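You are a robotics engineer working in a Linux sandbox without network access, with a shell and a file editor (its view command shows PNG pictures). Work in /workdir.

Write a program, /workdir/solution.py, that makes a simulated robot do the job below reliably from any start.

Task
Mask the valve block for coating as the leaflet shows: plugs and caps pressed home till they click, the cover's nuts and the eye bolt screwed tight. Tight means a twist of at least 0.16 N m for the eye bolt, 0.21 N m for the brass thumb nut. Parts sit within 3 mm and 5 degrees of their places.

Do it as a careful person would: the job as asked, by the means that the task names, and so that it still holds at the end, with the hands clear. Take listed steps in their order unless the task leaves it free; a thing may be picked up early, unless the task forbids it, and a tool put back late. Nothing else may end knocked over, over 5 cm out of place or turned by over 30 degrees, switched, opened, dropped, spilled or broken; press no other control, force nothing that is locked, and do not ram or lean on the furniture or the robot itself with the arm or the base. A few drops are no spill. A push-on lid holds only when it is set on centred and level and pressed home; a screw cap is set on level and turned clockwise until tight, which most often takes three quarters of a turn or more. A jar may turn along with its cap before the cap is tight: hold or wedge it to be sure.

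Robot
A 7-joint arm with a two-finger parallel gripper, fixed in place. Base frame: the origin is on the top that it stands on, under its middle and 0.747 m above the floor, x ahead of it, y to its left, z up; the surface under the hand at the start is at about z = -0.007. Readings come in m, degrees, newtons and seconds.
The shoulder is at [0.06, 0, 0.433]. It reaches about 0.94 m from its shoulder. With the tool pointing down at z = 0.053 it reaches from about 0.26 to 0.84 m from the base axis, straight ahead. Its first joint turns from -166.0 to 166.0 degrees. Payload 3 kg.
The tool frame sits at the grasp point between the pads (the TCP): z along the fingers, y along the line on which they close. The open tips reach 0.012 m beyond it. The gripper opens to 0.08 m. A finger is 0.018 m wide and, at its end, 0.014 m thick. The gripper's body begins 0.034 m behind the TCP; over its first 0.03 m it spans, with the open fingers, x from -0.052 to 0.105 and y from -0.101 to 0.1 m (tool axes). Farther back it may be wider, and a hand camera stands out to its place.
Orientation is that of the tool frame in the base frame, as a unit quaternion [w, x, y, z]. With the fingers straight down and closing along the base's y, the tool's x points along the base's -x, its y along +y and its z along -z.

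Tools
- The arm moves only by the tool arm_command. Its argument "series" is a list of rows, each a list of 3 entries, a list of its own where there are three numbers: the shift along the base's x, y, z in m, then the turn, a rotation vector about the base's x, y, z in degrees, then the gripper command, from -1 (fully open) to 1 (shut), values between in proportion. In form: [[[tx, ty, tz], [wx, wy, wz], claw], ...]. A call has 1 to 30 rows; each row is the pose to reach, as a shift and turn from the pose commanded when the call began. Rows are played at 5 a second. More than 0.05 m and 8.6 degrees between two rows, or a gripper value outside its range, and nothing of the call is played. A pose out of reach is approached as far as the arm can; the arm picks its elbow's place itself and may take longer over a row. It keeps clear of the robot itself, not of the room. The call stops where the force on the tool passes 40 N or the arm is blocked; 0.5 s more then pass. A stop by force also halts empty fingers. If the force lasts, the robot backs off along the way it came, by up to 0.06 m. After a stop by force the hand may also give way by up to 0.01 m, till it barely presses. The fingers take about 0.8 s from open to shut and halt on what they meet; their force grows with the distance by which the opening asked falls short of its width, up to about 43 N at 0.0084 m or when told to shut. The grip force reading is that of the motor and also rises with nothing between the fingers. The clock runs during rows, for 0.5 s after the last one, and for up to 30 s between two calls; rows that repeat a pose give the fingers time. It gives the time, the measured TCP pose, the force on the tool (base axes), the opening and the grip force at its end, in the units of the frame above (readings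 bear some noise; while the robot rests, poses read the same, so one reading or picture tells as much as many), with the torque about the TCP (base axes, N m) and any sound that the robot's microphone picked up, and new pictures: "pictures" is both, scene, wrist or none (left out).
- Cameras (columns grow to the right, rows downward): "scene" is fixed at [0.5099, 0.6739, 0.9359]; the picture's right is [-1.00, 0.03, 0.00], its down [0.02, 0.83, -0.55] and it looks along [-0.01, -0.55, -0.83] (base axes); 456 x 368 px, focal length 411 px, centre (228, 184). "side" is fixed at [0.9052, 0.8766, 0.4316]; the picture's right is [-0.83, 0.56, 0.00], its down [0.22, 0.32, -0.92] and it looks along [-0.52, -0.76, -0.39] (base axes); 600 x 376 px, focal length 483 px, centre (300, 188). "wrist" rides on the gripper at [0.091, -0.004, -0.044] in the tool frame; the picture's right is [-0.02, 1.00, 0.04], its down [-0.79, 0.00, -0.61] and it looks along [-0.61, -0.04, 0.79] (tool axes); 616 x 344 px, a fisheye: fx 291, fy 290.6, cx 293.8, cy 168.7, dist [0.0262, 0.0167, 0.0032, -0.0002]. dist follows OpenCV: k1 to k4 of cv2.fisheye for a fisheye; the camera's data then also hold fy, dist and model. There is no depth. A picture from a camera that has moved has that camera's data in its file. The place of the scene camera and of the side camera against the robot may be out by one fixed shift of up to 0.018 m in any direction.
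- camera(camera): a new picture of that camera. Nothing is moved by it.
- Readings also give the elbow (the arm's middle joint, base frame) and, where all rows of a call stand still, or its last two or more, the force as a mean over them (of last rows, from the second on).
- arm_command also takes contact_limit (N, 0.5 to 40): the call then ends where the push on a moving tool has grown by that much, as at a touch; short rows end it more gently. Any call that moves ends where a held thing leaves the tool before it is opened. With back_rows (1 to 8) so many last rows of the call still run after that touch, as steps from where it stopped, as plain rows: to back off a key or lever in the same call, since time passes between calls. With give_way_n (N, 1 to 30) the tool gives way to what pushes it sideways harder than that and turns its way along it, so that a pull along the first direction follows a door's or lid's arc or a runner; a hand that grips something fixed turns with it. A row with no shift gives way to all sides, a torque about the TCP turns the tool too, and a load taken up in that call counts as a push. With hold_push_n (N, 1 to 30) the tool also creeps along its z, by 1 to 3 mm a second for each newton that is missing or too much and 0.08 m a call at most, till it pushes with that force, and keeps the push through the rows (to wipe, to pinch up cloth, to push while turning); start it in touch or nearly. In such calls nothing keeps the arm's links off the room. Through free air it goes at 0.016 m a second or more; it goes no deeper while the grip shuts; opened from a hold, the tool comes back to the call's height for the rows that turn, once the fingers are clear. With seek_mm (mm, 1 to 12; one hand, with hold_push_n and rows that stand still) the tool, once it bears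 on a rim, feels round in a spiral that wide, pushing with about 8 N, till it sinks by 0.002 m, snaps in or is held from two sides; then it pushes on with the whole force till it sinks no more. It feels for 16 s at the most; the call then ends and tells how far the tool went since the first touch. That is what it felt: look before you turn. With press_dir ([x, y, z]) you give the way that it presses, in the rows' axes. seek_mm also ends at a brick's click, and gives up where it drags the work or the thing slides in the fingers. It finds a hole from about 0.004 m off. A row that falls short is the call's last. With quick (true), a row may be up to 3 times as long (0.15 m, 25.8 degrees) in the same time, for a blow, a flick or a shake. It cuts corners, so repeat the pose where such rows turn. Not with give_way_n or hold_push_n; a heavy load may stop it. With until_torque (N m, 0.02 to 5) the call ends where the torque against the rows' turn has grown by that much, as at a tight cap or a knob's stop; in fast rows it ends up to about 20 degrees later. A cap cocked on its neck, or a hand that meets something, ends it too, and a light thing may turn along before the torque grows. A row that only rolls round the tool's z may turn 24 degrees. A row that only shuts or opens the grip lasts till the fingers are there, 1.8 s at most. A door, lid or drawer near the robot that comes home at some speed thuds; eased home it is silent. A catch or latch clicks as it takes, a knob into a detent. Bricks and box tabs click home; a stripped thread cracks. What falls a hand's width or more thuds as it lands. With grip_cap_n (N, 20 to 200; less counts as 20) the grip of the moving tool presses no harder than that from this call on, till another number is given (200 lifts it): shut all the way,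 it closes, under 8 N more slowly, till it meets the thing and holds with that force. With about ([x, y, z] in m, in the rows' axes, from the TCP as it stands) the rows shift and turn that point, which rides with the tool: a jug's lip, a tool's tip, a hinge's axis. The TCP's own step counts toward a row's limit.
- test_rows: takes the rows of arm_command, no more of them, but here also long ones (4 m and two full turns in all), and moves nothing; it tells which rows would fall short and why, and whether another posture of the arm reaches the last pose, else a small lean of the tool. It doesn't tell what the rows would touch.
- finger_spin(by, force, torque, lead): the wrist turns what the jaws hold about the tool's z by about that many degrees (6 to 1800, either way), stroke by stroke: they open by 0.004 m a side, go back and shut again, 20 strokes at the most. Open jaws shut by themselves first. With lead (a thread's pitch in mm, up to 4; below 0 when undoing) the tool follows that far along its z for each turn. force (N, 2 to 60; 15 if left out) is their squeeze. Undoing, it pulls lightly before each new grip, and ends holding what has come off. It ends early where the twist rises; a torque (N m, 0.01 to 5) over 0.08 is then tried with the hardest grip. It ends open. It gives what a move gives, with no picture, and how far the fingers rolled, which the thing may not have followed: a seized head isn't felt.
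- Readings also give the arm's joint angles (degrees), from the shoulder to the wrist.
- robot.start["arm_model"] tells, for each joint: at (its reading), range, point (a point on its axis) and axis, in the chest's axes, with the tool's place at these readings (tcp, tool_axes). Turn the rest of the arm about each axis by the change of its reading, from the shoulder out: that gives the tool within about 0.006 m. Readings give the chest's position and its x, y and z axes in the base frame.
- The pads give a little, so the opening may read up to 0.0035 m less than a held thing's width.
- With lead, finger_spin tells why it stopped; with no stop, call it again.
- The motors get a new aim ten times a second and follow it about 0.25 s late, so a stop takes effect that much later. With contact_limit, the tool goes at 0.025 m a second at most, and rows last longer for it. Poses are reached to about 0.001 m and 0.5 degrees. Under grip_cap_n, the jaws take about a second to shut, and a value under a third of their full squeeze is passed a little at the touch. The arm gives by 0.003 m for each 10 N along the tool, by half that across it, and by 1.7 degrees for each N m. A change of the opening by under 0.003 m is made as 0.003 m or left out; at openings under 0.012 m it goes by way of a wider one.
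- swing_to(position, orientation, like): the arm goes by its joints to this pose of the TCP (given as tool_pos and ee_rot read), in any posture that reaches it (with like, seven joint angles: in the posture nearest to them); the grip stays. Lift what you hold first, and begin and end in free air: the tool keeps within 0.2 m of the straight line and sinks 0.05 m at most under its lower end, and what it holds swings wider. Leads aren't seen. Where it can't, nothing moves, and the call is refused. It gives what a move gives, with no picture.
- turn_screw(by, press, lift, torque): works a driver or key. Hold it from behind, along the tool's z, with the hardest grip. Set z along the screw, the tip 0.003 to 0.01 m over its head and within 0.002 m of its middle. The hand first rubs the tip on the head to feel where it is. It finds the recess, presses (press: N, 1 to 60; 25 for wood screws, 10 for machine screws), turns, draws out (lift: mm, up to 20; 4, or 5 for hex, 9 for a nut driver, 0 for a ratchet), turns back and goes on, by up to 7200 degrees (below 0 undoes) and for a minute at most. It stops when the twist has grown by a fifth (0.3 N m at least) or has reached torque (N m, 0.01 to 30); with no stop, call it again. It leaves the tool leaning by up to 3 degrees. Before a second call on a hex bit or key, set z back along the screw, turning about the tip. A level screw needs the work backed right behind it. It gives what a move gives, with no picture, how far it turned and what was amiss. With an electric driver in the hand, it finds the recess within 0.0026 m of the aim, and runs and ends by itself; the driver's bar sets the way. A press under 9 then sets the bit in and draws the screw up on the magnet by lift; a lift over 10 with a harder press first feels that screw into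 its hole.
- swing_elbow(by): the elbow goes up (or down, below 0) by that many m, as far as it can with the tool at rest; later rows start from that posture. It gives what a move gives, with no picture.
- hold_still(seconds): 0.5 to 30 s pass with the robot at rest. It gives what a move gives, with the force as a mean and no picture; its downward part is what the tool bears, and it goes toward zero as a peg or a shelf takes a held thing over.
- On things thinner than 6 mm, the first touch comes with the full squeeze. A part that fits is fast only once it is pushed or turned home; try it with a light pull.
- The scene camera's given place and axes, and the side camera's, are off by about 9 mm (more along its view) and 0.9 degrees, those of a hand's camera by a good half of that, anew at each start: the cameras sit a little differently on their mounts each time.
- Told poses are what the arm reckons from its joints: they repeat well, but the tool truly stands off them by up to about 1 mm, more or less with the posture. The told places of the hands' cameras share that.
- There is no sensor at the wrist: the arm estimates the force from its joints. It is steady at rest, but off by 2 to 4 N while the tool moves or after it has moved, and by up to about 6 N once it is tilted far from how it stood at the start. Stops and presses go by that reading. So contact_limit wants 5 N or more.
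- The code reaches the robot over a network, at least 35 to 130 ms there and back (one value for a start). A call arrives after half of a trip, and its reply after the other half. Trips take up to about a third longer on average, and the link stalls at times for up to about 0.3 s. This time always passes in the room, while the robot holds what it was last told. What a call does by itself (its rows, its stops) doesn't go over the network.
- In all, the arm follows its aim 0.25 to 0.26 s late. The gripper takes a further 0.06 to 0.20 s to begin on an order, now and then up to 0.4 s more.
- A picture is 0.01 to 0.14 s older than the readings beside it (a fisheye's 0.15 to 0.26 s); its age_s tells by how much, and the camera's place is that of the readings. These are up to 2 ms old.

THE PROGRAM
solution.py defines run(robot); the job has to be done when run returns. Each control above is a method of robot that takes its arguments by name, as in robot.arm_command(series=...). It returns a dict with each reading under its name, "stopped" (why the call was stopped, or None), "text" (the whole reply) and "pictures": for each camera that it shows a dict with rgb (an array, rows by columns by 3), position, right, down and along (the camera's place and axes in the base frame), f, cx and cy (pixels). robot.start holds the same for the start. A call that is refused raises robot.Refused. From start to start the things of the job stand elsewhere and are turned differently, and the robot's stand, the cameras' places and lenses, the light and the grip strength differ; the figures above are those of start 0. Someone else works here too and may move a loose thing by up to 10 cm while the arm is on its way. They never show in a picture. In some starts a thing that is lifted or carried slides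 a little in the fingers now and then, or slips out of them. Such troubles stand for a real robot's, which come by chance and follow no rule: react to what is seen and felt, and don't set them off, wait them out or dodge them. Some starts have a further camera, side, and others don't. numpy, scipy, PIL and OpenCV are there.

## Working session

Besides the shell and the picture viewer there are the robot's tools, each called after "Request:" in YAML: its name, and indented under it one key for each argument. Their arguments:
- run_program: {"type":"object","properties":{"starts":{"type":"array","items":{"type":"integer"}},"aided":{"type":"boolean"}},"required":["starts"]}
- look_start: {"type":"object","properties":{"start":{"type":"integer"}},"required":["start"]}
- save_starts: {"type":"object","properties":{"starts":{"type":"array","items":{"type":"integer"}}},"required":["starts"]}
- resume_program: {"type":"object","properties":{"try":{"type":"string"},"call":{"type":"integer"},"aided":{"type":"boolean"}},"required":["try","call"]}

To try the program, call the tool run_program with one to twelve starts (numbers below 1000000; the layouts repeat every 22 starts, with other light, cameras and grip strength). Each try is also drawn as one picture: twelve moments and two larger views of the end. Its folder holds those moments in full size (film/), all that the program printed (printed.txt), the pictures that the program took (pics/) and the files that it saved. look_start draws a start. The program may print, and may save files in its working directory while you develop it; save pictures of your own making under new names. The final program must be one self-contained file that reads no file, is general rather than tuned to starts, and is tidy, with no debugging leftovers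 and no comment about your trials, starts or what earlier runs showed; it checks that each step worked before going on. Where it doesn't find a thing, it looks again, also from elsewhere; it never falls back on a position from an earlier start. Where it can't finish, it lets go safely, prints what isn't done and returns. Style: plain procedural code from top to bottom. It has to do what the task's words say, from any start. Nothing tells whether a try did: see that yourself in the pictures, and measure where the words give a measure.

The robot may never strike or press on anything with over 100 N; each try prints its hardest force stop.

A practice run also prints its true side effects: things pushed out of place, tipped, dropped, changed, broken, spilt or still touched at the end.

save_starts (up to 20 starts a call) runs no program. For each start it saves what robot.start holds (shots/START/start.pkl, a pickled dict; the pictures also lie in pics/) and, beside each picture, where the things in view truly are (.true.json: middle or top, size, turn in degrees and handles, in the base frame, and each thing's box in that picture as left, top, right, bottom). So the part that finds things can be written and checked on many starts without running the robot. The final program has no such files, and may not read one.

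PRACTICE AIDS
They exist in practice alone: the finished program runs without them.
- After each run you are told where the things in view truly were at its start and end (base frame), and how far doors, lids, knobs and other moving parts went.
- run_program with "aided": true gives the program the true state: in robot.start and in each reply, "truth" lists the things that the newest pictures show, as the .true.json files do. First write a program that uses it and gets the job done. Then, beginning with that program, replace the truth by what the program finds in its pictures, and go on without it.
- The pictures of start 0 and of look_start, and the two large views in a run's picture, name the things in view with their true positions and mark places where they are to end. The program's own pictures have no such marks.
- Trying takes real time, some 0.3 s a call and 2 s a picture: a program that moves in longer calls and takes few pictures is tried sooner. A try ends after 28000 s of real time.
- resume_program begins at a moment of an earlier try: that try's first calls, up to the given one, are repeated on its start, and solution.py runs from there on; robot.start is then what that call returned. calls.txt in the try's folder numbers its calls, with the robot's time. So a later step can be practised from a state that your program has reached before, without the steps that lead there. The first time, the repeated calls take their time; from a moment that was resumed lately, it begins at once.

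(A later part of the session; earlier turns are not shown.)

```bash
cd /workdir && ls && wc -l src/*.py
```

```text
E.py
G.sh
L.sh
P.sh
Q.sh
S.sh
ST.py
V.py
blocks.pkl
build.sh
dev0.py
dev_tail.py
devlib.py
e_.py
ed.py
m1.py
m2.py
m3.py
m4.py
m5.py
m6.py
m7.py
m8.py
m9.py
pics
runs
sheet.py
shots
solution.py
src
start0
surveys.pkl
t1.py
t10.py
t11.py
t12.py
t13.py
t14.py
t15.py
t16.py
t17.py
t18.py
t19.py
t2.py
t20.py
t21.py
t22.py
t23.py
t24.py
t25.py
t26.py
t27.py
t3.py
t4.py
t5.py
t6.py
t7.py
t8.py
t9.py
truthlib.py
v
  124 src/a_head.py
  107 src/b_pictures.py
  115 src/c_arm.py
  149 src/d_space.py
  112 src/e_moves.py
  139 src/f_block.py
  112 src/g_around.py
  164 src/h_parts.py
  140 src/i_fit.py
  158 src/j_survey.py
  199 src/k_grasp.py
  112 src/l_find.py
   86 src/lz_draw.py
  177 src/m_handle.py
  172 src/n_fasten.py
   97 src/o_main.py
 2163 total
```

```bash
cd /workdir && cat src/a_head.py src/b_pictures.py src/c_arm.py src/d_space.py
```

```text
"""Mask the valve block: plugs, stud caps, flange cover, thumb nuts and eye bolt.

Lengths are in metres and angles in degrees. A pose is a 4 x 4 matrix in the base frame.
All that is known of the robot and the bench is kept in one record, `job`.
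"""
from itertools import islice, product

import cv2
import numpy as np
from scipy import ndimage
from scipy.optimize import least_squares, minimize
from scipy.sparse.csgraph import dijkstra
from scipy.spatial import ConvexHull
from scipy.spatial.transform import Rotation

UP = np.array([0.0, 0.0, 1.0])


class Record:
    """Named values that belong together."""

    def __init__(self, **values):
        vars(self).update(values)


class Trouble(Exception):
    """A step did not work out; the text tells what was seen or felt."""


class TimeUp(Exception):
    """The job has taken so long that further tries are pointless."""


# ---------------------------------------------------------------- geometry

def unit(v):
    v = np.asarray(v, float)
    return v / (np.linalg.norm(v, axis=-1, keepdims=True) + 1e-12)


def length(v):
    return np.linalg.norm(v, axis=-1)


def angle_between(a, b):
    return np.degrees(np.arccos(np.clip(np.sum(unit(a) * unit(b), -1), -1, 1)))


def bearing(v):
    return np.degrees(np.arctan2(v[1], v[0]))


def wrapped(angle, period=360):
    return (angle + period / 2) % period - period / 2


def turn(axis, angle):
    """Rotation matrices about the axis 'x', 'y' or 'z'; the angle may be an array."""
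    i = 'xyz'.index(axis)
    j, k = (i + 1) % 3, (i + 2) % 3
    c, s = np.cos(np.radians(angle)), np.sin(np.radians(angle))
    R = np.zeros(np.shape(angle) + (3, 3))
    R[..., i, i], R[..., j, j], R[..., k, k], R[..., k, j], R[..., j, k] = 1, c, c, s, -s
    return R


def turn_by(vector):
    return Rotation.from_rotvec(vector, degrees=True).as_matrix()


def turn_vector(R):
    return Rotation.from_matrix(R).as_rotvec(degrees=True)


def turn_onto(a, b):
    """The shortest rotation that takes direction a to direction b."""
    return turn_by(unit(np.cross(a, b)) * angle_between(a, b))


def pose(R=np.eye(3), at=(0, 0, 0)):
    T = np.zeros(np.broadcast_shapes(np.shape(R)[:-2], np.shape(at)[:-1]) + (4, 4))
    T[..., :3, :3], T[..., :3, 3], T[..., 3, 3] = R, at, 1
    return T


def shifted(T, by):
    return pose(T[..., :3, :3], T[..., :3, 3] + by)


def inverse(T):
    return np.linalg.inv(T)


def to_base(T, points):
    return np.asarray(points) @ T[:3, :3].T + T[:3, 3]


def to_local(T, points):
    return (np.asarray(points) - T[:3, 3]) @ T[:3, :3]


def box(T, low, high):
    """A box between two corners that are given in the frame T."""
    low, high = np.array(low, float), np.array(high, float)
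    return Record(T=pose(T[:3, :3], to_base(T, (low + high) / 2)), half=np.abs(high - low) / 2)


def box_distance(solid, points):
    d = np.abs(to_local(solid.T, points)) - solid.half
    return length(np.maximum(d, 0)) + np.minimum(d.max(-1), 0)


def box_skin(solid, step):
    """Points on the faces of a box, at most `step` apart."""
    ticks = [np.linspace(-1, 1, int(np.ceil(2 * h / step)) + 1) for h in solid.half]
    grid = np.stack(np.meshgrid(*ticks), -1).reshape(-1, 3)
    return to_base(solid.T, grid[np.abs(grid).max(1) == 1] * solid.half)


def tool_turn(heading, pitch=0.0, lean=0.0):
    """Tool axes. The hand camera faces `heading`; a positive pitch swings the fingers that way."""
    return turn('z', heading) @ turn('x', lean) @ turn('y', 180.0 - np.asarray(pitch))


# ---------------------------------------------------------------- pictures

def make_view(picture):
    """A picture with its lens data; `told` is the camera pose as given and `T` as corrected."""
    axes = np.stack([picture['right'], picture['down'], picture['along']], 1)
    told = pose(Rotation.from_matrix(axes).as_matrix(), picture['position'])
    rgb = np.asarray(picture['rgb'], np.float32)
    return Record(rgb=rgb, log=np.log(cv2.GaussianBlur(rgb, (0, 0), 0.6) + 8), told=told, T=told,
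                  focal=np.array([picture['f'], picture.get('fy', picture['f'])]),
                  centre=np.array([picture['cx'], picture['cy']]) - 0.5,
                  fisheye=picture['dist'] if picture.get('model') == 'fisheye' else None,
                  free=np.ones(rgb.shape[:2], np.float32))


def lens_radius(view, off_axis):
    if view.fisheye is None:
        return np.tan(np.minimum(off_axis, 1.5))
    return off_axis * np.polyval(np.r_[view.fisheye[::-1], 1], np.minimum(off_axis, 1.5) ** 2)


def project(view, points):
    """The pixels (column, row) at which points of the base frame are seen."""
    c = to_local(view.T, points)
    across = length(c[..., :2]) + 1e-12
    gain = lens_radius(view, np.arctan2(across, c[..., 2])) / across
    return view.centre + view.focal * c[..., :2] * gain[..., None]


def rays(view, pixels):
    """The directions in the base frame along which pixels look."""
    flat = (np.asarray(pixels, float) - view.centre) / view.focal
    table = np.linspace(0, 1.5, 1500)
    off_axis = np.interp(length(flat), lens_radius(view, table), table)[..., None]
    return np.concatenate([unit(flat) * np.sin(off_axis), np.cos(off_axis)], -1) @ view.T[:3, :3].T


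def on_level(view, pixels, z):
    """Where the rays of pixels meet the level plane at height z."""
    d = rays(view, pixels)
    return view.T[:3, 3] + d * (z - view.T[2, 3]) / np.minimum(d[..., 2:], -1e-3)


def sample(image, pixels):
    """Interpolated values of an image at pixels; zero outside it."""
    flat = np.asarray(pixels, np.float32).reshape(-1, 2)
    padded = np.pad(flat, ((0, -len(flat) % 256 + 256), (0, 0))).reshape(-1, 256, 2)
    values = cv2.remap(image, padded, None, cv2.INTER_LINEAR)
    return values.reshape((-1,) + image.shape[2:])[:len(flat)].reshape(np.shape(pixels)[:-1] + image.shape[2:])


def outline_mask(view, clouds, grow=0):
    """The pixels that convex bodies cover, each given as a cloud of points."""
    mask = np.zeros(view.rgb.shape[:2], np.uint8)
    for cloud in clouds:
        pixels = np.clip(project(view, cloud), -2000, 2000)
        cv2.fillConvexPoly(mask, cv2.convexHull(np.round(pixels * 8).astype(np.int32)), 1, shift=3)
    return grown(mask, grow)


def grown(mask, by):
    disc = cv2.getStructuringElement(cv2.MORPH_ELLIPSE, (2 * abs(by) + 1,) * 2)
    return (cv2.dilate if by > 0 else cv2.erode)(mask.astype(np.uint8), disc) > 0


def blank_hand(view, mount, opening, margin):
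    """Marks what the hand hides from its own camera, and the dark corners of the lens."""
    tool = view.T @ inverse(mount)
    clouds = [(box_skin(solid, 0.02) + [0, opening / 2, 0]) * [1, side, 1]
              for solid in FINGER for side in (1, -1)]
    clouds += [np.vstack(clouds[i:i + 3:2]) for i in (2, 3)]
    clouds += [box_skin(box(pose(), (-0.02, y, -0.06), (0.02, y + 0.021, -0.034)), 0.05)
               for y in np.arange(-0.104, 0.1, 0.021)]
    columns, rows = np.meshgrid(np.arange(view.rgb.shape[1]), np.arange(view.rgb.shape[0]))
    outer = length((np.stack([columns, rows], -1) - view.centre) / view.focal) > 0.98
    hidden = outline_mask(view, [to_base(tool, cloud) for cloud in clouds], margin)
    view.free = (~hidden & ~outer).astype(np.float32)


def level_grid(middle, reach, step):
    """A square of points around `middle`; its columns run along x and its rows along y."""
    ticks = np.arange(-round(reach / step), round(reach / step) + 1) * step
    x, y = np.meshgrid(ticks, ticks)
    return np.stack([x, y, 0 * x], -1) + middle


def from_above(view, grid):
    """The picture laid onto a level grid (log colours), and how well each point of it is seen."""
    pixels = project(view, grid)
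    sight = view.T[:3, 3] - grid
    weight = grown(sample(view.free, pixels) > 0.99, -2) * (sight[..., 2] / length(sight) ** 2) ** 2
    return sample(view.log, pixels), weight.astype(np.float32)


def blurred(image, sigma):
    return cv2.GaussianBlur(image, (0, 0), sigma)


def tint(log):
    """Colour without brightness."""
    return log - log.mean(-1, keepdims=True)


def circle(radius, count=32):
    angles = np.linspace(0, 2 * np.pi, count, endpoint=False)
    return radius * np.stack([np.cos(angles), np.sin(angles), 0 * angles], -1)


# ---------------------------------------------------------------- the arm's shape and postures

SHOULDER = np.array([0.06, 0, 0.433])
UPPER_ARM = np.array([0.0825, 0, 0.316])
FOREARM = np.array([-0.0825, 0, 0.384])
WRIST_TO_TCP = np.array([-0.088, 0, 0.207])
FULL_OPENING = 0.08
TIP = 0.012

STAND = [box(pose(), (-0.22, -0.135, 0.065), (0.148, 0.23, 0.103)),
         box(pose(), (-0.1, -0.1, -0.02), (0.11, 0.1, 0.07)),
         box(pose(), (-0.08, -0.08, 0.1), (0.135, 0.08, 0.25)),
         box(pose(), (-0.2, 0.14, 0.1), (-0.12, 0.22, 1.3))]
COLUMN = box(pose(), (-0.01, -0.07, 0.2), (0.13, 0.07, 0.5))
HAND = [box(pose(), (-0.018, -0.101, -0.05), (0.018, 0.101, -0.034)),
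        box(pose(), (-0.022, -0.104, -0.075), (0.022, 0.101, -0.045)),
        box(pose(), (-0.03, -0.104, -0.105), (0.03, 0.101, -0.075)),
        box(pose(), (-0.036, -0.095, -0.145), (0.036, 0.085, -0.105)),
        box(pose(), (-0.052, -0.016, -0.08), (-0.028, 0.016, -0.045)),
        box(pose(turn('y', -35), (0.088, 0, -0.066)), (-0.013, -0.02, -0.015), (0.017, 0.02, 0.014)),
        box(pose(turn('y', -25), (0.055, 0, -0.082)), (-0.03, -0.01, -0.006), (0.03, 0.01, 0.006))]
FINGER = [box(pose(), (-0.009, 0, -0.008), (0.009, 0.014, TIP)),
          box(pose(), (-0.0095, 0.008, -0.014), (0.0095, 0.02, -0.008)),
          box(pose(), (-0.0105, 0.011, -0.034), (0.0105, 0.026, -0.016))]
HAND_SKIN = np.vstack([box_skin(solid, 0.009) for solid in HAND])
FINGER_SKIN = np.vstack([box_skin(solid, 0.005) for solid in FINGER])


def finger_skin(opening):
    finger = FINGER_SKIN + [0, opening / 2, 0]
    return np.vstack([finger, finger * [1, -1, 1]])


def arm_chain(q):
    """The tool's pose at joint angles q, and balls (middles, radii) that enclose the links."""
    R3 = turn('z', q[0]) @ turn('y', q[1]) @ turn('z', q[2])
    R4 = R3 @ turn('y', q[3])
    R5 = R4 @ turn('z', q[4])
    R6 = R5 @ turn('y', q[5])
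    elbow = SHOULDER + R3 @ UPPER_ARM
    wrist = elbow + R4 @ FOREARM
    on_forearm = np.array([[0, 0, -0.3, 0.068], [0, 0, -0.23, 0.066], [0, 0.05, -0.16, 0.055],
                           [0, 0.075, -0.09, 0.045], [0, 0.075, -0.01, 0.062], [0, 0.01, 0, 0.066]])
    on_wrist = np.array([[-0.045, 0, 0, 0.062], [-0.088, 0, -0.03, 0.06], [-0.088, 0, 0.01, 0.056],
                         [-0.088, 0, 0.05, 0.052], [-0.088, 0, 0.085, 0.05]])
    middles = np.vstack([elbow, wrist + on_forearm[:, :3] @ R5.T, wrist + on_wrist[:, :3] @ R6.T])
    radii = np.r_[0.115, on_forearm[:, 3], on_wrist[:, 3]]
    return pose(R6 @ turn('z', q[6]), wrist + R6 @ WRIST_TO_TCP), middles, radii


def postures(job, poses):
    """Joint angles that reach the poses, with the last joint tried in steps: (pose's index, angles)."""
    steps = np.arange(job.limits[6, 0] + 5, job.limits[6, 1] - 4, 3.0)
    index, q7 = np.repeat(np.arange(len(poses)), len(steps)), np.tile(steps, len(poses))
    R6 = poses[index, :3, :3] @ turn('z', -q7)
    back = np.einsum('nji,nj->ni', R6, SHOULDER - poses[index, :3, 3]) + WRIST_TO_TCP
    a, b = length(UPPER_ARM), length(FOREARM)
    cosine = (length(back) ** 2 - a * a - b * b) / (2 * a * b)
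    q4 = angle_between(UPPER_ARM, FOREARM) + np.degrees(np.arccos(np.clip(cosine, -1, 1)))
    span = -(turn('y', -q4) @ UPPER_ARM + FOREARM)
    sine = -back[:, 1] / span[:, 0]
    twice = np.repeat(np.flatnonzero((cosine < 0.985) & (np.abs(sine) < 1)), 2)
    index, q7, q4, R6, back, span = (v[twice] for v in (index, q7, q4, R6, back, span))
    q5 = np.degrees(np.arcsin(sine[twice]))
    q5[1::2] = wrapped(180 - q5[1::2])
    q6 = wrapped(np.degrees(np.arctan2(np.cos(np.radians(q5)) * span[:, 0], span[:, 2])
                            - np.arctan2(back[:, 0], back[:, 2])))
    R3 = R6 @ turn('y', -q6) @ turn('z', -q5) @ turn('y', -q4)
    q1 = np.degrees(np.arctan2(R3[:, 1, 2], R3[:, 0, 2]))
    q2 = np.degrees(np.arccos(np.clip(R3[:, 2, 2], -1, 1)))
    q3 = np.degrees(np.arctan2(R3[:, 2, 1], -R3[:, 2, 0]))
    q = np.vstack([np.c_[q1, q2, q3, q4, q5, q6, q7],
                   np.c_[wrapped(q1 + 180), -q2, wrapped(q3 + 180), q4, q5, q6, q7]])
    good = (joint_room(job, q).min(1) > 4) & (np.abs(q[:, 2]) < 100)
    return np.tile(index, 2)[good], q[good]


def joint_room(job, q):
    return np.minimum(q - job.limits[:, 0], job.limits[:, 1] - q)


def strain(job, q):
    """How awkward postures are: near their limits, twisted, stretched, far from the present one,
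    or like one in which a step has failed."""
    cramped = (np.maximum(1 - joint_room(job, q) / 22, 0) ** 2).sum(-1)
    twisted = (q[..., 2] / 70) ** 2 + 0.5 * (q[..., 4] / 120) ** 2
    stretched = np.maximum(1 - (q[..., 3] - 35) / 25, 0) ** 2
    far = np.abs(q - job.q) @ [1, 1, 1, 1, 0.6, 0.6, 0.5] / 400
    failed = sum(np.abs(q - other).max(-1) < 25 for other in job.failed_postures)
    return 1.5 * cramped + twisted + stretched + far + 2 * failed


def nearest_posture(job, T, q):
    """The posture for a pose that the arm reaches smoothly from q, or None."""
    _, found = postures(job, T[None])
    if len(found) == 0:
        return None
    best = found[np.argmin(length(found - q))]
    return best if np.abs(best - q).max() < 35 else None


def raised(job, q, by):
    """A posture close to q with the TCP shifted by a vector; the tool may turn a little."""
    goal = arm_chain(q)[0][:3, 3] + by
    for _ in range(4):
        T = arm_chain(q)[0]
        moved = [arm_chain(q + step)[0] for step in np.eye(7)]
        J = np.array([np.r_[M[:3, 3] - T[:3, 3], 0.001 * turn_vector(M[:3, :3] @ T[:3, :3].T)]
                      for M in moved]).T
        q = q + J.T @ np.linalg.solve(J @ J.T + 3e-7 * np.eye(6), np.r_[goal - T[:3, 3], 0, 0, 0])
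        q = np.clip(q, job.limits[:, 0] + 5, job.limits[:, 1] - 5)
        q[3] = max(q[3], 40)
    return q


# ---------------------------------------------------------------- free space

WIDE_OPEN = 0.03
WALL_GAP = 0.14


def padded(solid, by):
    return Record(T=solid.T, half=solid.half + by)


def extend_room(job, points):
    """Walls are taken to be at least WALL_GAP beyond the hull of all that is known to be in the room."""
    job.room = ConvexHull(np.vstack([job.room.points, np.reshape(points, (-1, 3))[:, :2]]))


def depth_inside(hull, points):
    return -(points[..., :2] @ hull.equations[:, :2].T + hull.equations[:, 2]).max(-1)


def wall_distance(job, points):
    return WALL_GAP + depth_inside(job.room, points)


def furniture(job):
    """The large things that both the arm and the hand have to keep clear of."""
    solids = [padded(solid, 0.001) for solid in STAND]
    if job.leaflet is None:
        return solids + [box(pose(), (-1, -1, 0), (1.2, 1, 0.29))]
    solids += [block_body(job), padded(job.leaflet, 0.015)]
    return solids + ([padded(job.holder, 0.003)] if job.holder else [])


def obstacles(job, without=None):
    """All boxes that the hand has to keep clear of."""
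    if job.leaflet is None:
        return furniture(job)
    parts = [solid for part in job.parts if part is not without and part is not job.held
             for solid in part_boxes(job, part)]
    return furniture(job) + block_fittings(job) + parts


def hand_clearance(job, T, opening, solids):
    """How far the hand stays from the boxes, and all but its fingers from the bench and the walls."""
    fingers = to_base(T, finger_skin(opening))
    body = to_base(T, HAND_SKIN)
    least = min(WIDE_OPEN, body[:, 2].min() - job.bench, wall_distance(job, body[::7]).min())
    for points, reach, spare in ((fingers, 0.04 + opening / 2, 0), (body, 0.13, 0.001)):
        middle, lowest = points.mean(0), points[:, 2].min()
        for solid in solids + [COLUMN]:
            top = solid.T[2, 3] + np.abs(solid.T[2, :3]) @ solid.half
            if top > lowest - least - spare and box_distance(solid, middle) < reach + least:
                near = points[points[:, 2] <= top + least + spare]
                least = min(least, box_distance(solid, near).min() - spare)
                if least < -0.01:
                    return least
    return least


def arm_clearance(job, q):
    _, middles, radii = arm_chain(q)
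    gaps = [box_distance(solid, middles) - radii for solid in furniture(job)]
    gaps += [middles[:, 2] - radii - job.bench - 0.025, wall_distance(job, middles) - radii + 0.015]
    gaps += [(box_distance(solid, middles) - radii)[4:] - 0.015 for solid in (STAND[2], COLUMN)]
    return min(WIDE_OPEN, np.concatenate(gaps).min())


def clearance(job, q, solids):
    """The least gap that the arm, the hand and what it holds leave in a posture."""
    T = arm_chain(q)[0]
    gaps = [arm_clearance(job, q), hand_clearance(job, T, job.opening, solids), T[2, 3] - 0.016 - job.bench]
    if job.held:
        load = to_base(T @ job.in_hand, np.vstack(shape(job, job.held.kind))[::3])
        gaps += [load[:, 2].min() - job.bench] + [box_distance(solid, load).min() for solid in solids]
    return min(gaps)


def reachable(job, poses, costs):
    """Yields those of the poses that the arm reaches, each with its best posture, the cheapest first."""
    index, q = postures(job, poses)
    cost, untried = np.asarray(costs)[index] + strain(job, q), np.ones(len(q), bool)
    for k in np.argsort(cost):
        if untried[k]:
            clear, same = arm_clearance(job, q[k]) > 0.008, np.flatnonzero(index == index[k])
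            untried[same[clear | (np.abs(q[same] - q[k]).max(1) < 12)]] = False
            if clear:
                yield Record(index=index[k], T=poses[index[k]], q=q[k], cost=cost[k])


def leg_is_clear(job, a, b, solids):
    """Whether the joints can go straight from a to b; gaps may be as narrow as at the leg's ends."""
    ends = [(arm_chain(q)[0][:3, 3], clearance(job, q, solids)) for q in (a, b)]
    count = int(np.abs(b - a) @ [0.8, 0.8, 0.7, 0.6, 0.25, 0.25, 0.15]) + 3
    for share in sorted(np.linspace(0, 1, count)[1:-1], key=lambda s: s * 7 % 1):
        q = a + share * (b - a)
        at = arm_chain(q)[0][:3, 3]
        needed = min([0.02] + [gap - 0.002 + 0.1 * length(at - end) for end, gap in ends])
        if clearance(job, q, solids) < needed:
            return False
    return True


def waypoints(job, ends):
    """Postures by which the arm may get from one end to the other: lifted, drawn back, or tucked in."""
    stops, places = [], [arm_chain(q)[0] for q in ends]
    for q, T in zip(ends, places):
        outward, inward = unit(T[:3, 3] * [1, 1, 0]), job.middle + UP * 0.2 - T[:3, 3]
        stops += [raised(job, q, by) for by in (
            UP * 0.05, UP * 0.1, UP * 0.18, UP * 0.28, -0.06 * T[:3, 2], -0.15 * T[:3, 2], inward / 2, inward,
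            0.06 * outward + 0.03 * UP, 0.14 * outward + 0.1 * UP, 0.2 * outward + 0.25 * UP)]
    azimuths = np.linspace(bearing(places[0][:, 3]), bearing(places[1][:, 3]), 3)
    return stops + [np.array([azimuth, 5, 0, 135, 0, 40, q7])
                    for azimuth in azimuths for q7 in np.linspace(ends[0][6], ends[1][6], 3)]


def shortest_way(job, stops, solids):
    """The stops along the shortest chain of clear legs from the first stop to the second, or None."""
    lengths = length(stops[:, None] - stops) + 25
    clear = np.zeros(lengths.shape, bool)
    while True:
        before = dijkstra(lengths, indices=1, return_predecessors=True)[1]
        if before[0] < 0:
            return None
        chain = [0]
        while chain[-1] != 1:
            chain.append(before[chain[-1]])
        for a, b in zip(chain, chain[1:]):
            clear[a, b] = clear[a, b] or leg_is_clear(job, stops[a], stops[b], solids)
            if not clear[a, b]:
                lengths[a, b] = lengths[b, a] = 0
                break
        else:
            return list(stops[chain[1:]])


def route(job, goal):
    """Postures that lead from the present one to `goal` through free space, or None."""
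    solids, ends = obstacles(job), [job.q, goal]
    if leg_is_clear(job, *ends, solids):
        return [goal]
    planned = waypoints(job, ends)
    scattered = np.repeat(planned + 8 * ends, 3, 0)
    scattered = np.clip(job.chance.normal(scattered, 12), job.limits[:, 0] + 5, job.limits[:, 1] - 5)
    for stops in (planned, planned + [q for q in scattered if q[3] > 40]):
        way = shortest_way(job, np.array(ends + [q for q in stops if clearance(job, q, solids) > 0.012]), solids)
        if way:
            return way
    return None
```

```bash
cd /workdir && cat src/e_moves.py src/f_block.py src/g_around.py
```

```text
# ---------------------------------------------------------------- moving and looking

def take_readings(job, reply):
    w, x, y, z = reply['ee_rot']
    job.tool = pose(Rotation.from_quat([x, y, z, w]).as_matrix(), reply['tool_pos'])
    job.q, job.opening = np.array(reply['joint angles'], float), reply['opening']
    job.squeeze, job.time = reply['gripper_force'], reply['time_s']


def call(job, control, aim=None, **arguments):
    """Works one control of the robot and takes over its readings; `aim` is the pose that it commands."""
    if job.time > job.deadline:
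        raise TimeUp('the time is up')
    try:
        reply = getattr(job.robot, control)(**arguments)
    except job.robot.Refused as refusal:
        raise Trouble(f'the robot refused {control}: {refusal}') from refusal
    take_readings(job, reply)
    job.aim = job.tool if reply['stopped'] or 'hold_push_n' in arguments else job.aim if aim is None else aim
    job.clicked = job.clicked or any(word in str(reply.get('heard')) for word in ('snap', 'click'))
    return reply


def move(job, T, step=0.02, **options):
    """Takes the tool straight to a pose, with at most that step in each row."""
    shift, spin = T[:3, 3] - job.aim[:3, 3], turn_vector(T[:3, :3] @ job.aim[:3, :3].T)
    count = min(int(max(length(shift) / step, length(spin) / 6)) + 1, 30)
    rows = [[(k / count * shift).tolist(), (k / count * spin).tolist(), job.claw] for k in range(1, count + 1)]
    return call(job, 'arm_command', T, series=rows, **options)


def approach(job, T):
    """Goes to a pose close to the work, slowly enough to stop at a touch."""
    reply = move(job, T, 0.005, contact_limit=10)
    if length(T[:3, 3] - job.tool[:3, 3]) > (0.002 if reply['stopped'] else 0.004):
        raise Trouble(f'a move ended short: {reply["stopped"] or "the hand is held back"}')


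def stay(job, rows, **options):
    return call(job, 'arm_command', series=[[[0, 0, 0], [0, 0, 0], job.claw]] * rows, **options)


def set_fingers(job, opening, force=200):
    job.claw = float(np.clip(1 - 2 * opening / FULL_OPENING, -1, 1))
    return stay(job, 2, grip_cap_n=force)


def swing(job, a, b, T):
    """Takes the joints straight from posture a to posture b, which has the tool at T. It goes in
    parts where they turn far or the tool would swing wide, and in plain rows close to the stand."""
    line = np.array([arm_chain(a + share * (b - a))[0][:3, 3] for share in np.linspace(0, 1, 9)])
    wide = length(line - np.linspace(line[0], line[-1], 9)).max() > 0.14
    reply, (x, y, z, w) = None, Rotation.from_matrix(T[:3, :3]).as_quat().tolist()
    if not wide and line[:, 2].min() > line[[0, -1], 2].min() - 0.035 and np.abs(b - a).max() < 130:
        try:
            reply = call(job, 'swing_to', T, position=T[:3, 3].tolist(), orientation=[w, x, y, z], like=b.tolist())
        except Trouble:
            if np.abs(b - a).max() < 12:
                reply = move(job, T, 0.01, contact_limit=15)
    if reply is None:
        swing(job, a, (a + b) / 2, arm_chain((a + b) / 2)[0])
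        swing(job, (a + b) / 2, b, T)
    elif reply['stopped']:
        raise Trouble(f'a swing ended short: {reply["stopped"]}')


def travel(job, T, q):
    """Takes the tool through free space to a pose, in the posture q."""
    job.goal, stops = q, route(job, q)
    if stops is None:
        raise Trouble('no free way leads there')
    for stop in stops[:-1]:
        swing(job, job.q, stop, arm_chain(stop)[0])
    swing(job, job.q, q, T)


def look(job):
    """A picture from the hand camera, once the arm has come to rest."""
    call(job, 'hold_still', seconds=0.5)
    view = make_view(job.robot.camera(camera='wrist')['pictures']['wrist'])
    view.T = view.told @ job.camera_fix
    blank_hand(view, job.mount @ job.camera_fix, job.opening, 5 if job.calibrated else 25)
    return view


def in_sight(eye, point, solids):
    line = point + unit(eye - point) * np.arange(0.012, length(eye - point), 0.006)[:, None]
    return all(box_distance(solid, line).min() > 0.004 for solid in solids)


def look_at(job, point, distance, sides=UP, facing=None):
    """Looks at a point from about that far and, as nearly as the arm can, from one of the given sides."""
    mount, solids = job.mount @ job.camera_fix, obstacles(job)
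    heading, pitch, lean, rise, far = (v.ravel() for v in np.meshgrid(
        np.arange(0, 360, 20.0), [-60, -40, -20, 0, 20], [-20, 0, 20], [-0.2, 0.05], [1, 1.4, 2], indexing='ij'))
    R = tool_turn(heading, pitch, lean)
    sight = np.einsum('nij,nj->ni', R @ mount[:3, :3], unit(np.c_[0 * rise, rise, 0 * rise + 1]))
    eyes = point - sight * distance * far[:, None]
    poses = pose(R, eyes - R @ mount[:3, 3])
    astray = angle_between(-sight[:, None], np.reshape(sides, (-1, 3))).min(1)
    costs = (astray / 25) ** 2 + 3 * (far - 1) + np.abs(lean) / 150
    if facing is not None:
        costs += (wrapped(heading - facing) / 40) ** 2
    chosen = np.argsort(costs)[:600]
    screens = [solid for solid in (job.leaflet, job.holder, *STAND) if solid]
    for way in reachable(job, poses[chosen], costs[chosen]):
        if in_sight(eyes[chosen[way.index]], point, screens) and clearance(job, way.q, solids) > 0.02:
            travel(job, way.T, way.q)
            return look(job)
    raise Trouble('there is no place to look from')


# ---------------------------------------------------------------- the valve block

# The block's frame lies in the middle of its top, x along it and away from the flange.
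# All sizes of the kit are for a block 0.26 m long; job.size tells how much larger this one is.
BLOCK = np.array([0.26, 0.119, 0.0389])
HOLES = [('red', 0.0463, 0, 0.0100), ('red', 0.1124, 0, 0.0100),
         ('blue', 0.0132, 0, 0.0071), ('blue', 0.0463, 0.0389, 0.0071), ('blue', 0.0793, -0.0389, 0.0071),
         ('green', 0.0793, 0, 0.005), ('green', 0.0463, -0.0389, 0.005),
         ('eye bolt', -0.0296, 0.0038, 0.0045),
         ('open', -0.0296, -0.0408, 0.0071), ('open', 0.0793, 0.0389, 0.0071)]
HOLE_PLACES = np.array([[x, y, 0] for _, x, y, _ in HOLES])
STUDS = [('cap', x, y, 0.004, 0.0198) for x in (0.0132, 0.1123) for y in (0.0408, -0.0408)]
STUDS += [('nut', -0.0975, y, 0.003, 0.0303) for y in (0.035, -0.035)]
STUD_PLACES = np.array([[x, y, 0] for _, x, y, _, _ in STUDS])
FLANGE = ((-0.119, -0.0486, 0), (-0.0755, 0.0486, 0.0039))
# The kinds of part in the leaflet's order, each with the height of its lower end when set in and when home.
ORDER = {'red': (-0.009, -0.0112), 'blue': (-0.009, -0.0112), 'green': (-0.009, -0.0112), 'cap': (0.003, 0),
         'cover': (0.005, 0.005), 'nut': (0.026, 0.018), 'eye bolt': (-0.0035, -0.012)}
TIGHT = {'nut': 0.21, 'eye bolt': 0.16}


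def list_seats():
    """The places of the parts in their order; `rim` is the height at which a part that misses is stopped."""
    places = [(kind, x, y, 0, number) for number, (kind, x, y, _) in enumerate(HOLES)]
    places += [(kind, x, y, top, None) for kind, x, y, _, top in STUDS]
    places += [('cover', STUDS[-1][1], 0, STUDS[-1][4], None)]
    return [Record(kind=kind, at=np.array([x, y, ORDER[kind][0]]), rim=rim, hole=hole)
            for wanted in ORDER for kind, x, y, rim, hole in places if kind == wanted]


def pattern_sum(image, offsets, step):
    """For each cell of a level grid, the mean of the image at the given offsets from it."""
    cells = np.round(offsets[:, :2] / step).astype(int)
    pad = np.abs(cells).max()
    padded, (rows, columns) = np.pad(image, pad), image.shape
    return sum(padded[pad + y:pad + y + rows, pad + x:pad + x + columns] for x, y in cells) / len(cells)


def find_block(view, middle, reach, filled=(), yaws=range(0, 360, 3)):
    """The block as a grey slab with its pattern of dark holes: (score, pose, size)."""
    step = 0.003
    grid = level_grid(middle, reach, step)
    log, weight = from_above(view, grid)
    seen = weight > 0
    if seen.mean() < 0.05:
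        return 0, pose(), 1
    light, blue = log.mean(-1), blurred(log[..., 2] - log[..., 0], 1)
    dark = seen * np.clip((blurred(light, 3.5) - blurred(light, 1)) / 0.2, 0, 1)
    grey = seen * np.clip((blue - np.percentile(blue[seen], 25) - 0.06) / 0.12, 0, 1)
    holes = HOLE_PLACES[[number not in filled for number in range(len(HOLES))]]
    plain = np.array([[x, y, 0] for x in (-0.058, -0.008) for y in (-0.04, -0.02, 0.02, 0.04)])
    rim = np.array([[x, y, 0] for x in (-1, -0.5, 0, 0.5, 1) for y in (-1, 0, 1) if abs(x) == 1 or y])
    layers = ((dark, holes), (dark, plain), (grey, rim * [0.118, 0.05, 0]), (grey, rim * [0.155, 0.085, 0]))
    best = (0, pose(), 1)
    for size in (0.94, 0.98, 1.02, 1.06, 1.1):
        for yaw in yaws:
            R = turn('z', yaw)
            spots, flat, inside, outside = (pattern_sum(image, size * at @ R.T, step) for image, at in layers)
            score = (spots - flat) * np.maximum(inside - outside, 0)
            if score.max() > best[0]:
                best = (score.max(), pose(R, grid.reshape(-1, 3)[score.argmax()]), size)
    return best


def peak_offsets(strength):
    """The place (in cells, interpolated) and height of the highest value in each row."""
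    rows = np.arange(len(strength))
    at = strength[:, 1:-1].argmax(1) + 1
    before, top, after = (strength[rows, at + k] for k in (-1, 0, 1))
    return at + np.clip(0.5 * (before - after) / np.minimum(before - 2 * top + after, -1e-9), -1, 1), top


def measure_hole(view, middle, radius, search):
    """The middle of a dark round hole in a level face near `middle`, or None where none is seen."""
    pixel = length(middle - view.T[:3, 3]) / view.focal[0]
    light, spokes = np.sqrt(view.rgb.mean(-1)), circle(1, 40)
    if sample(view.free, project(view, middle + spokes * radius * 1.2)).min() < 0.99:
        return None
    trials = level_grid(middle, search, max(pixel * 0.7, search / 10)).reshape(-1, 1, 3)
    outside, inside = (sample(light, project(view, trials + spokes[::2] * (radius + k * pixel))) for k in (1.2, -1.2))
    middle = trials[np.tanh(outside - inside).mean(1).argmax(), 0]
    across = np.arange(-12, 13) * pixel / 4
    for _ in range(2):
        profiles = sample(light, project(view, middle + spokes[:, None] * (radius + across)[:, None]))
        at, slope = peak_offsets(ndimage.gaussian_filter1d(profiles, 2.5, axis=1, order=1))
        found = across[0] + at * pixel / 4
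        design, weight = np.c_[spokes[:, :2], np.ones(len(spokes))], np.clip(slope / 0.06, 0.01, 1)
        misfit = np.zeros(len(spokes))
        for _ in range(5):
            w = weight / (1 + (misfit / (0.5 * pixel)) ** 2)
            fit = np.linalg.lstsq(design * w[:, None], found * w, rcond=None)[0]
            misfit = design @ fit - found
        middle = middle + [fit[0], fit[1], 0]
    round_enough = np.mean((np.abs(misfit) < 0.7 * pixel) & (slope > 0.025)) > 0.7
    return middle if round_enough and abs(fit[2]) < 0.06 * radius + 0.6 * pixel else None


def sight_holes(job, view, search, block):
    """The empty holes that a view shows near where a pose of the block has them: their numbers and pixels."""
    found = {number: measure_hole(view, to_base(block, job.size * HOLE_PLACES[number]), job.size * hole[3], search)
             for number, hole in enumerate(HOLES) if number not in job.filled}
    numbers = [number for number in found if found[number] is not None]
    return numbers, project(view, np.reshape([found[number] for number in numbers], (-1, 3)))


def calibrate(job, views):
    """Finds from the holes sighted in several views where the block stands, how large it is, and
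    how the hand camera truly sits. Gives the typical misfit in pixels."""
    def adopt(p):
        job.camera_fix = pose(turn_by(p[:3]), p[3:6] / 1000)
        job.block, job.size = pose(turn('z', p[6]), p[7:10] / 1000), p[10] / 100
        job.bench = job.block[2, 3] - job.size * BLOCK[2]
        for view in views:
            view.T = view.told @ job.camera_fix

    def misfits(p):
        adopt(p)
        seen = [(project(view, to_base(job.block, job.size * HOLE_PLACES[view.holes])) - view.pixels).ravel()
                for view in views]
        expected = np.r_[p[:3] / 0.6, p[3:6] / 5, (job.bench + 0.005) / 0.008, (job.size - 1.02) / 0.08]
        return np.concatenate(seen + [0.2 * expected])

    start = np.r_[turn_vector(job.camera_fix[:3, :3]), 1000 * job.camera_fix[:3, 3],
                  bearing(job.block[:, 0]), 1000 * job.block[:3, 3], 100 * job.size]
    fit = least_squares(misfits, start, loss='soft_l1', f_scale=0.4)
    fit = least_squares(misfits, fit.x, loss='cauchy', f_scale=0.5)
    return np.median(np.abs(misfits(fit.x)))


def block_body(job):
    return box(job.block, job.size * BLOCK * [-0.5, -0.5, -1], job.size * BLOCK * [0.5, 0.5, 0])


def block_fittings(job):
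    """Boxes around the studs and the flange."""
    corners = [((x - radius, y - radius, 0), (x + radius, y + radius, top)) for _, x, y, radius, top in STUDS]
    return [box(job.block, *job.size * np.array(pair)) for pair in corners + [FLANGE]]


# ---------------------------------------------------------------- the leaflet and the parts' holder

LEAFLET = np.array([0.40, 0.295])
LEAFLET_SLOPE = 55
HOLDER = np.array([0.164, 0.091, 0.021])


def polish(score, start, steps, rounds=200):
    """The values near `start` with the highest score, and that score."""
    start, steps = np.array(start, float), np.array(steps, float)
    simplex = np.vstack([np.zeros(len(start)), np.eye(len(start))])
    fit = minimize(lambda p: -score(start + p * steps), simplex[0], method='Nelder-Mead',
                   options=dict(initial_simplex=simplex, maxfev=rounds, xatol=0.03, fatol=np.inf))
    return start + fit.x * steps, -fit.fun


def find_leaflet(job, views):
    """The leaflet as a light, sloping card on the darker bench: (score, the space that it takes)."""
    maps = [np.dstack([blurred(cv2.dilate(view.log[..., 1:].mean(-1), np.ones((3, 3))), 1.5) * view.free,
                       view.free]) for view in views]
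    edge = [(x, 0, 0, -1) for x in np.linspace(-0.46, 0.46, 8)]
    edge += [(x, y, 2 * x, 0) for x in (-0.5, 0.5) for y in (0.06, 0.17, 0.3, 0.5)]
    edge = np.array(edge)

    def contrast(x, y, yaw, size, band):
        flat = edge[:, :2] * LEAFLET * size + np.array([-band, band])[:, None, None] * edge[:, 2:]
        points = flat @ (turn('z', yaw) @ turn('x', LEAFLET_SLOPE))[:, :2].T
        points = points + np.stack([x, y, 0 * x + job.bench], -1)[..., None, None, :]
        total, count = 0, 0.5
        for view, image in zip(views, maps):
            light, free = np.moveaxis(sample(image, project(view, points)), -1, 0)
            seen = free.min(-2) > 0.99
            total = total + seen * np.tanh((light[..., 0, :] - light[..., 1, :]) / 0.7)
            count = count + seen
        sides = (total / count).reshape(np.shape(x) + (4, 4)).mean(-1)
        return (sides.mean(-1) + sides.min(-1)) / 2

    x, y, _ = level_grid(to_base(job.block, (0, 0.15, 0)), 0.4, 0.02).reshape(-1, 3).T
    trials = [(bearing(job.block[:, 0]) + yaw, size) for yaw in range(-72, 73, 6) for size in (0.98, 1.07, 1.16)]
    scores = np.array([contrast(x, y, yaw, size, 0.02) for yaw, size in trials])
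    k, i = np.unravel_index(scores.argmax(), scores.shape)
    found = [x[i], y[i], *trials[k]]
    for band in (0.016, 0.008):
        found, score = polish(lambda p: contrast(*p, band), found, [0.008, 0.008, 2, 0.03])
    width, height = LEAFLET * found[3]
    face = pose(turn('z', found[2]) @ turn('x', LEAFLET_SLOPE), (found[0], found[1], job.bench))
    return score, box(face, (-width / 2, 0, -0.12), (width / 2, height, 0))


def hidden_by(view, solids, grow):
    return outline_mask(view, [box_skin(solid, 0.05) for solid in solids
                               if angle_between(view.T[:3, 2], solid.T[:3, 3] - view.T[:3, 3]) < 85], grow)


def edge_slopes(view, grid, free):
    """How the picture's colour changes over a level grid: the products xx, xy, yy and a weight."""
    pixels = project(view, grid)
    log, weight = from_above(view, grid)
    log = blurred(log + 1.5 * tint(log), 0.7)
    gy, gx = np.gradient(log, axis=(0, 1))
    weight = np.sqrt(weight) * grown(sample(free, pixels) > 0.99, -2)
    return (gx * gx).mean(-1), (gx * gy).mean(-1), (gy * gy).mean(-1), weight


def holder_guesses(job, views, frees):
    """Yields places where four edges could be the top of the holder, on any of its faces: (score, box)."""
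    step, yaws, along = 0.003, np.arange(0, 180, 3), np.linspace(-0.44, 0.44, 12)[:, None]
    for order in ((0, 1, 2), (0, 2, 1), (1, 2, 0)):
        long, wide, high = job.size * HOLDER[list(order)]
        grid = level_grid(np.r_[to_base(job.block, (0.12, 0, 0))[:2], job.bench + high], 0.45, step)
        slopes = [edge_slopes(view, grid, free) for view, free in zip(views, frees)]
        weights = sum(slope[3] for slope in slopes) + 0.5
        edges, scores = {}, []
        for yaw in yaws:
            c, s = np.float32(turn('z', yaw)[:2, 0])
            edges[yaw] = 0.1 / weights
            for xx, xy, yy, weight in slopes:
                across = c * c * xx + 2 * c * s * xy + s * s * yy
                edges[yaw] += weight / weights * across / (across + 8 * (xx + yy - across) + 0.025 ** 2)
        for yaw in yaws:
            x, y, _ = turn('z', yaw).T
            ends = [pattern_sum(edges[yaw], k * long * x + along[::2] * wide * y, step) for k in (-0.5, 0.5)]
            sides = [pattern_sum(edges[(yaw + 90) % 180], k * wide * y + along * long * x, step) for k in (-0.5, 0.5)]
            scores.append(np.prod(ends, 0) ** 0.2 * np.prod(sides, 0) ** 0.3)
        scores = np.array(scores)
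        for _ in range(4):
            k, row, column = np.unravel_index(scores.argmax(), scores.shape)
            top = pose(turn('z', yaws[k]), grid[row, column])
            yield scores.max(), box(top, (-long / 2, -wide / 2, -high), (long / 2, wide / 2, 0))
            scores[:, length(grid - top[:3, 3]) < 0.03] = 0


def holder_in_view(job, view, holder):
    """How well a view shows the place of a box, and how much of its outline is an edge there; both from 0 to 1."""
    if not well_seen(view, holder.T[:3, 3]):
        return 0, 0
    crop = close_up(view, holder.T[:3, 3], 0.125)
    crop.free &= ~hidden_by(crop, [block_body(job), job.leaflet, STAND[0]], 2)
    mask = hidden_by(crop, [holder], 0)
    return crop.free[mask].mean() ** 2, outline_match(crop, mask)


def find_holder(job, views):
    """The wooden holder, by the edges of its top and by its whole outline: (score, its box)."""
    frees = [view.free * ~hidden_by(view, [block_body(job), job.leaflet, STAND[0]], 2) for view in views]
    found = []
    for score, holder in holder_guesses(job, views, frees):
        shown, match = np.transpose([holder_in_view(job, view, holder) for view in views])
        found.append((score * (shown @ match) / (shown.sum() + 0.5), holder))
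    return max(found, key=lambda pair: pair[0])
```

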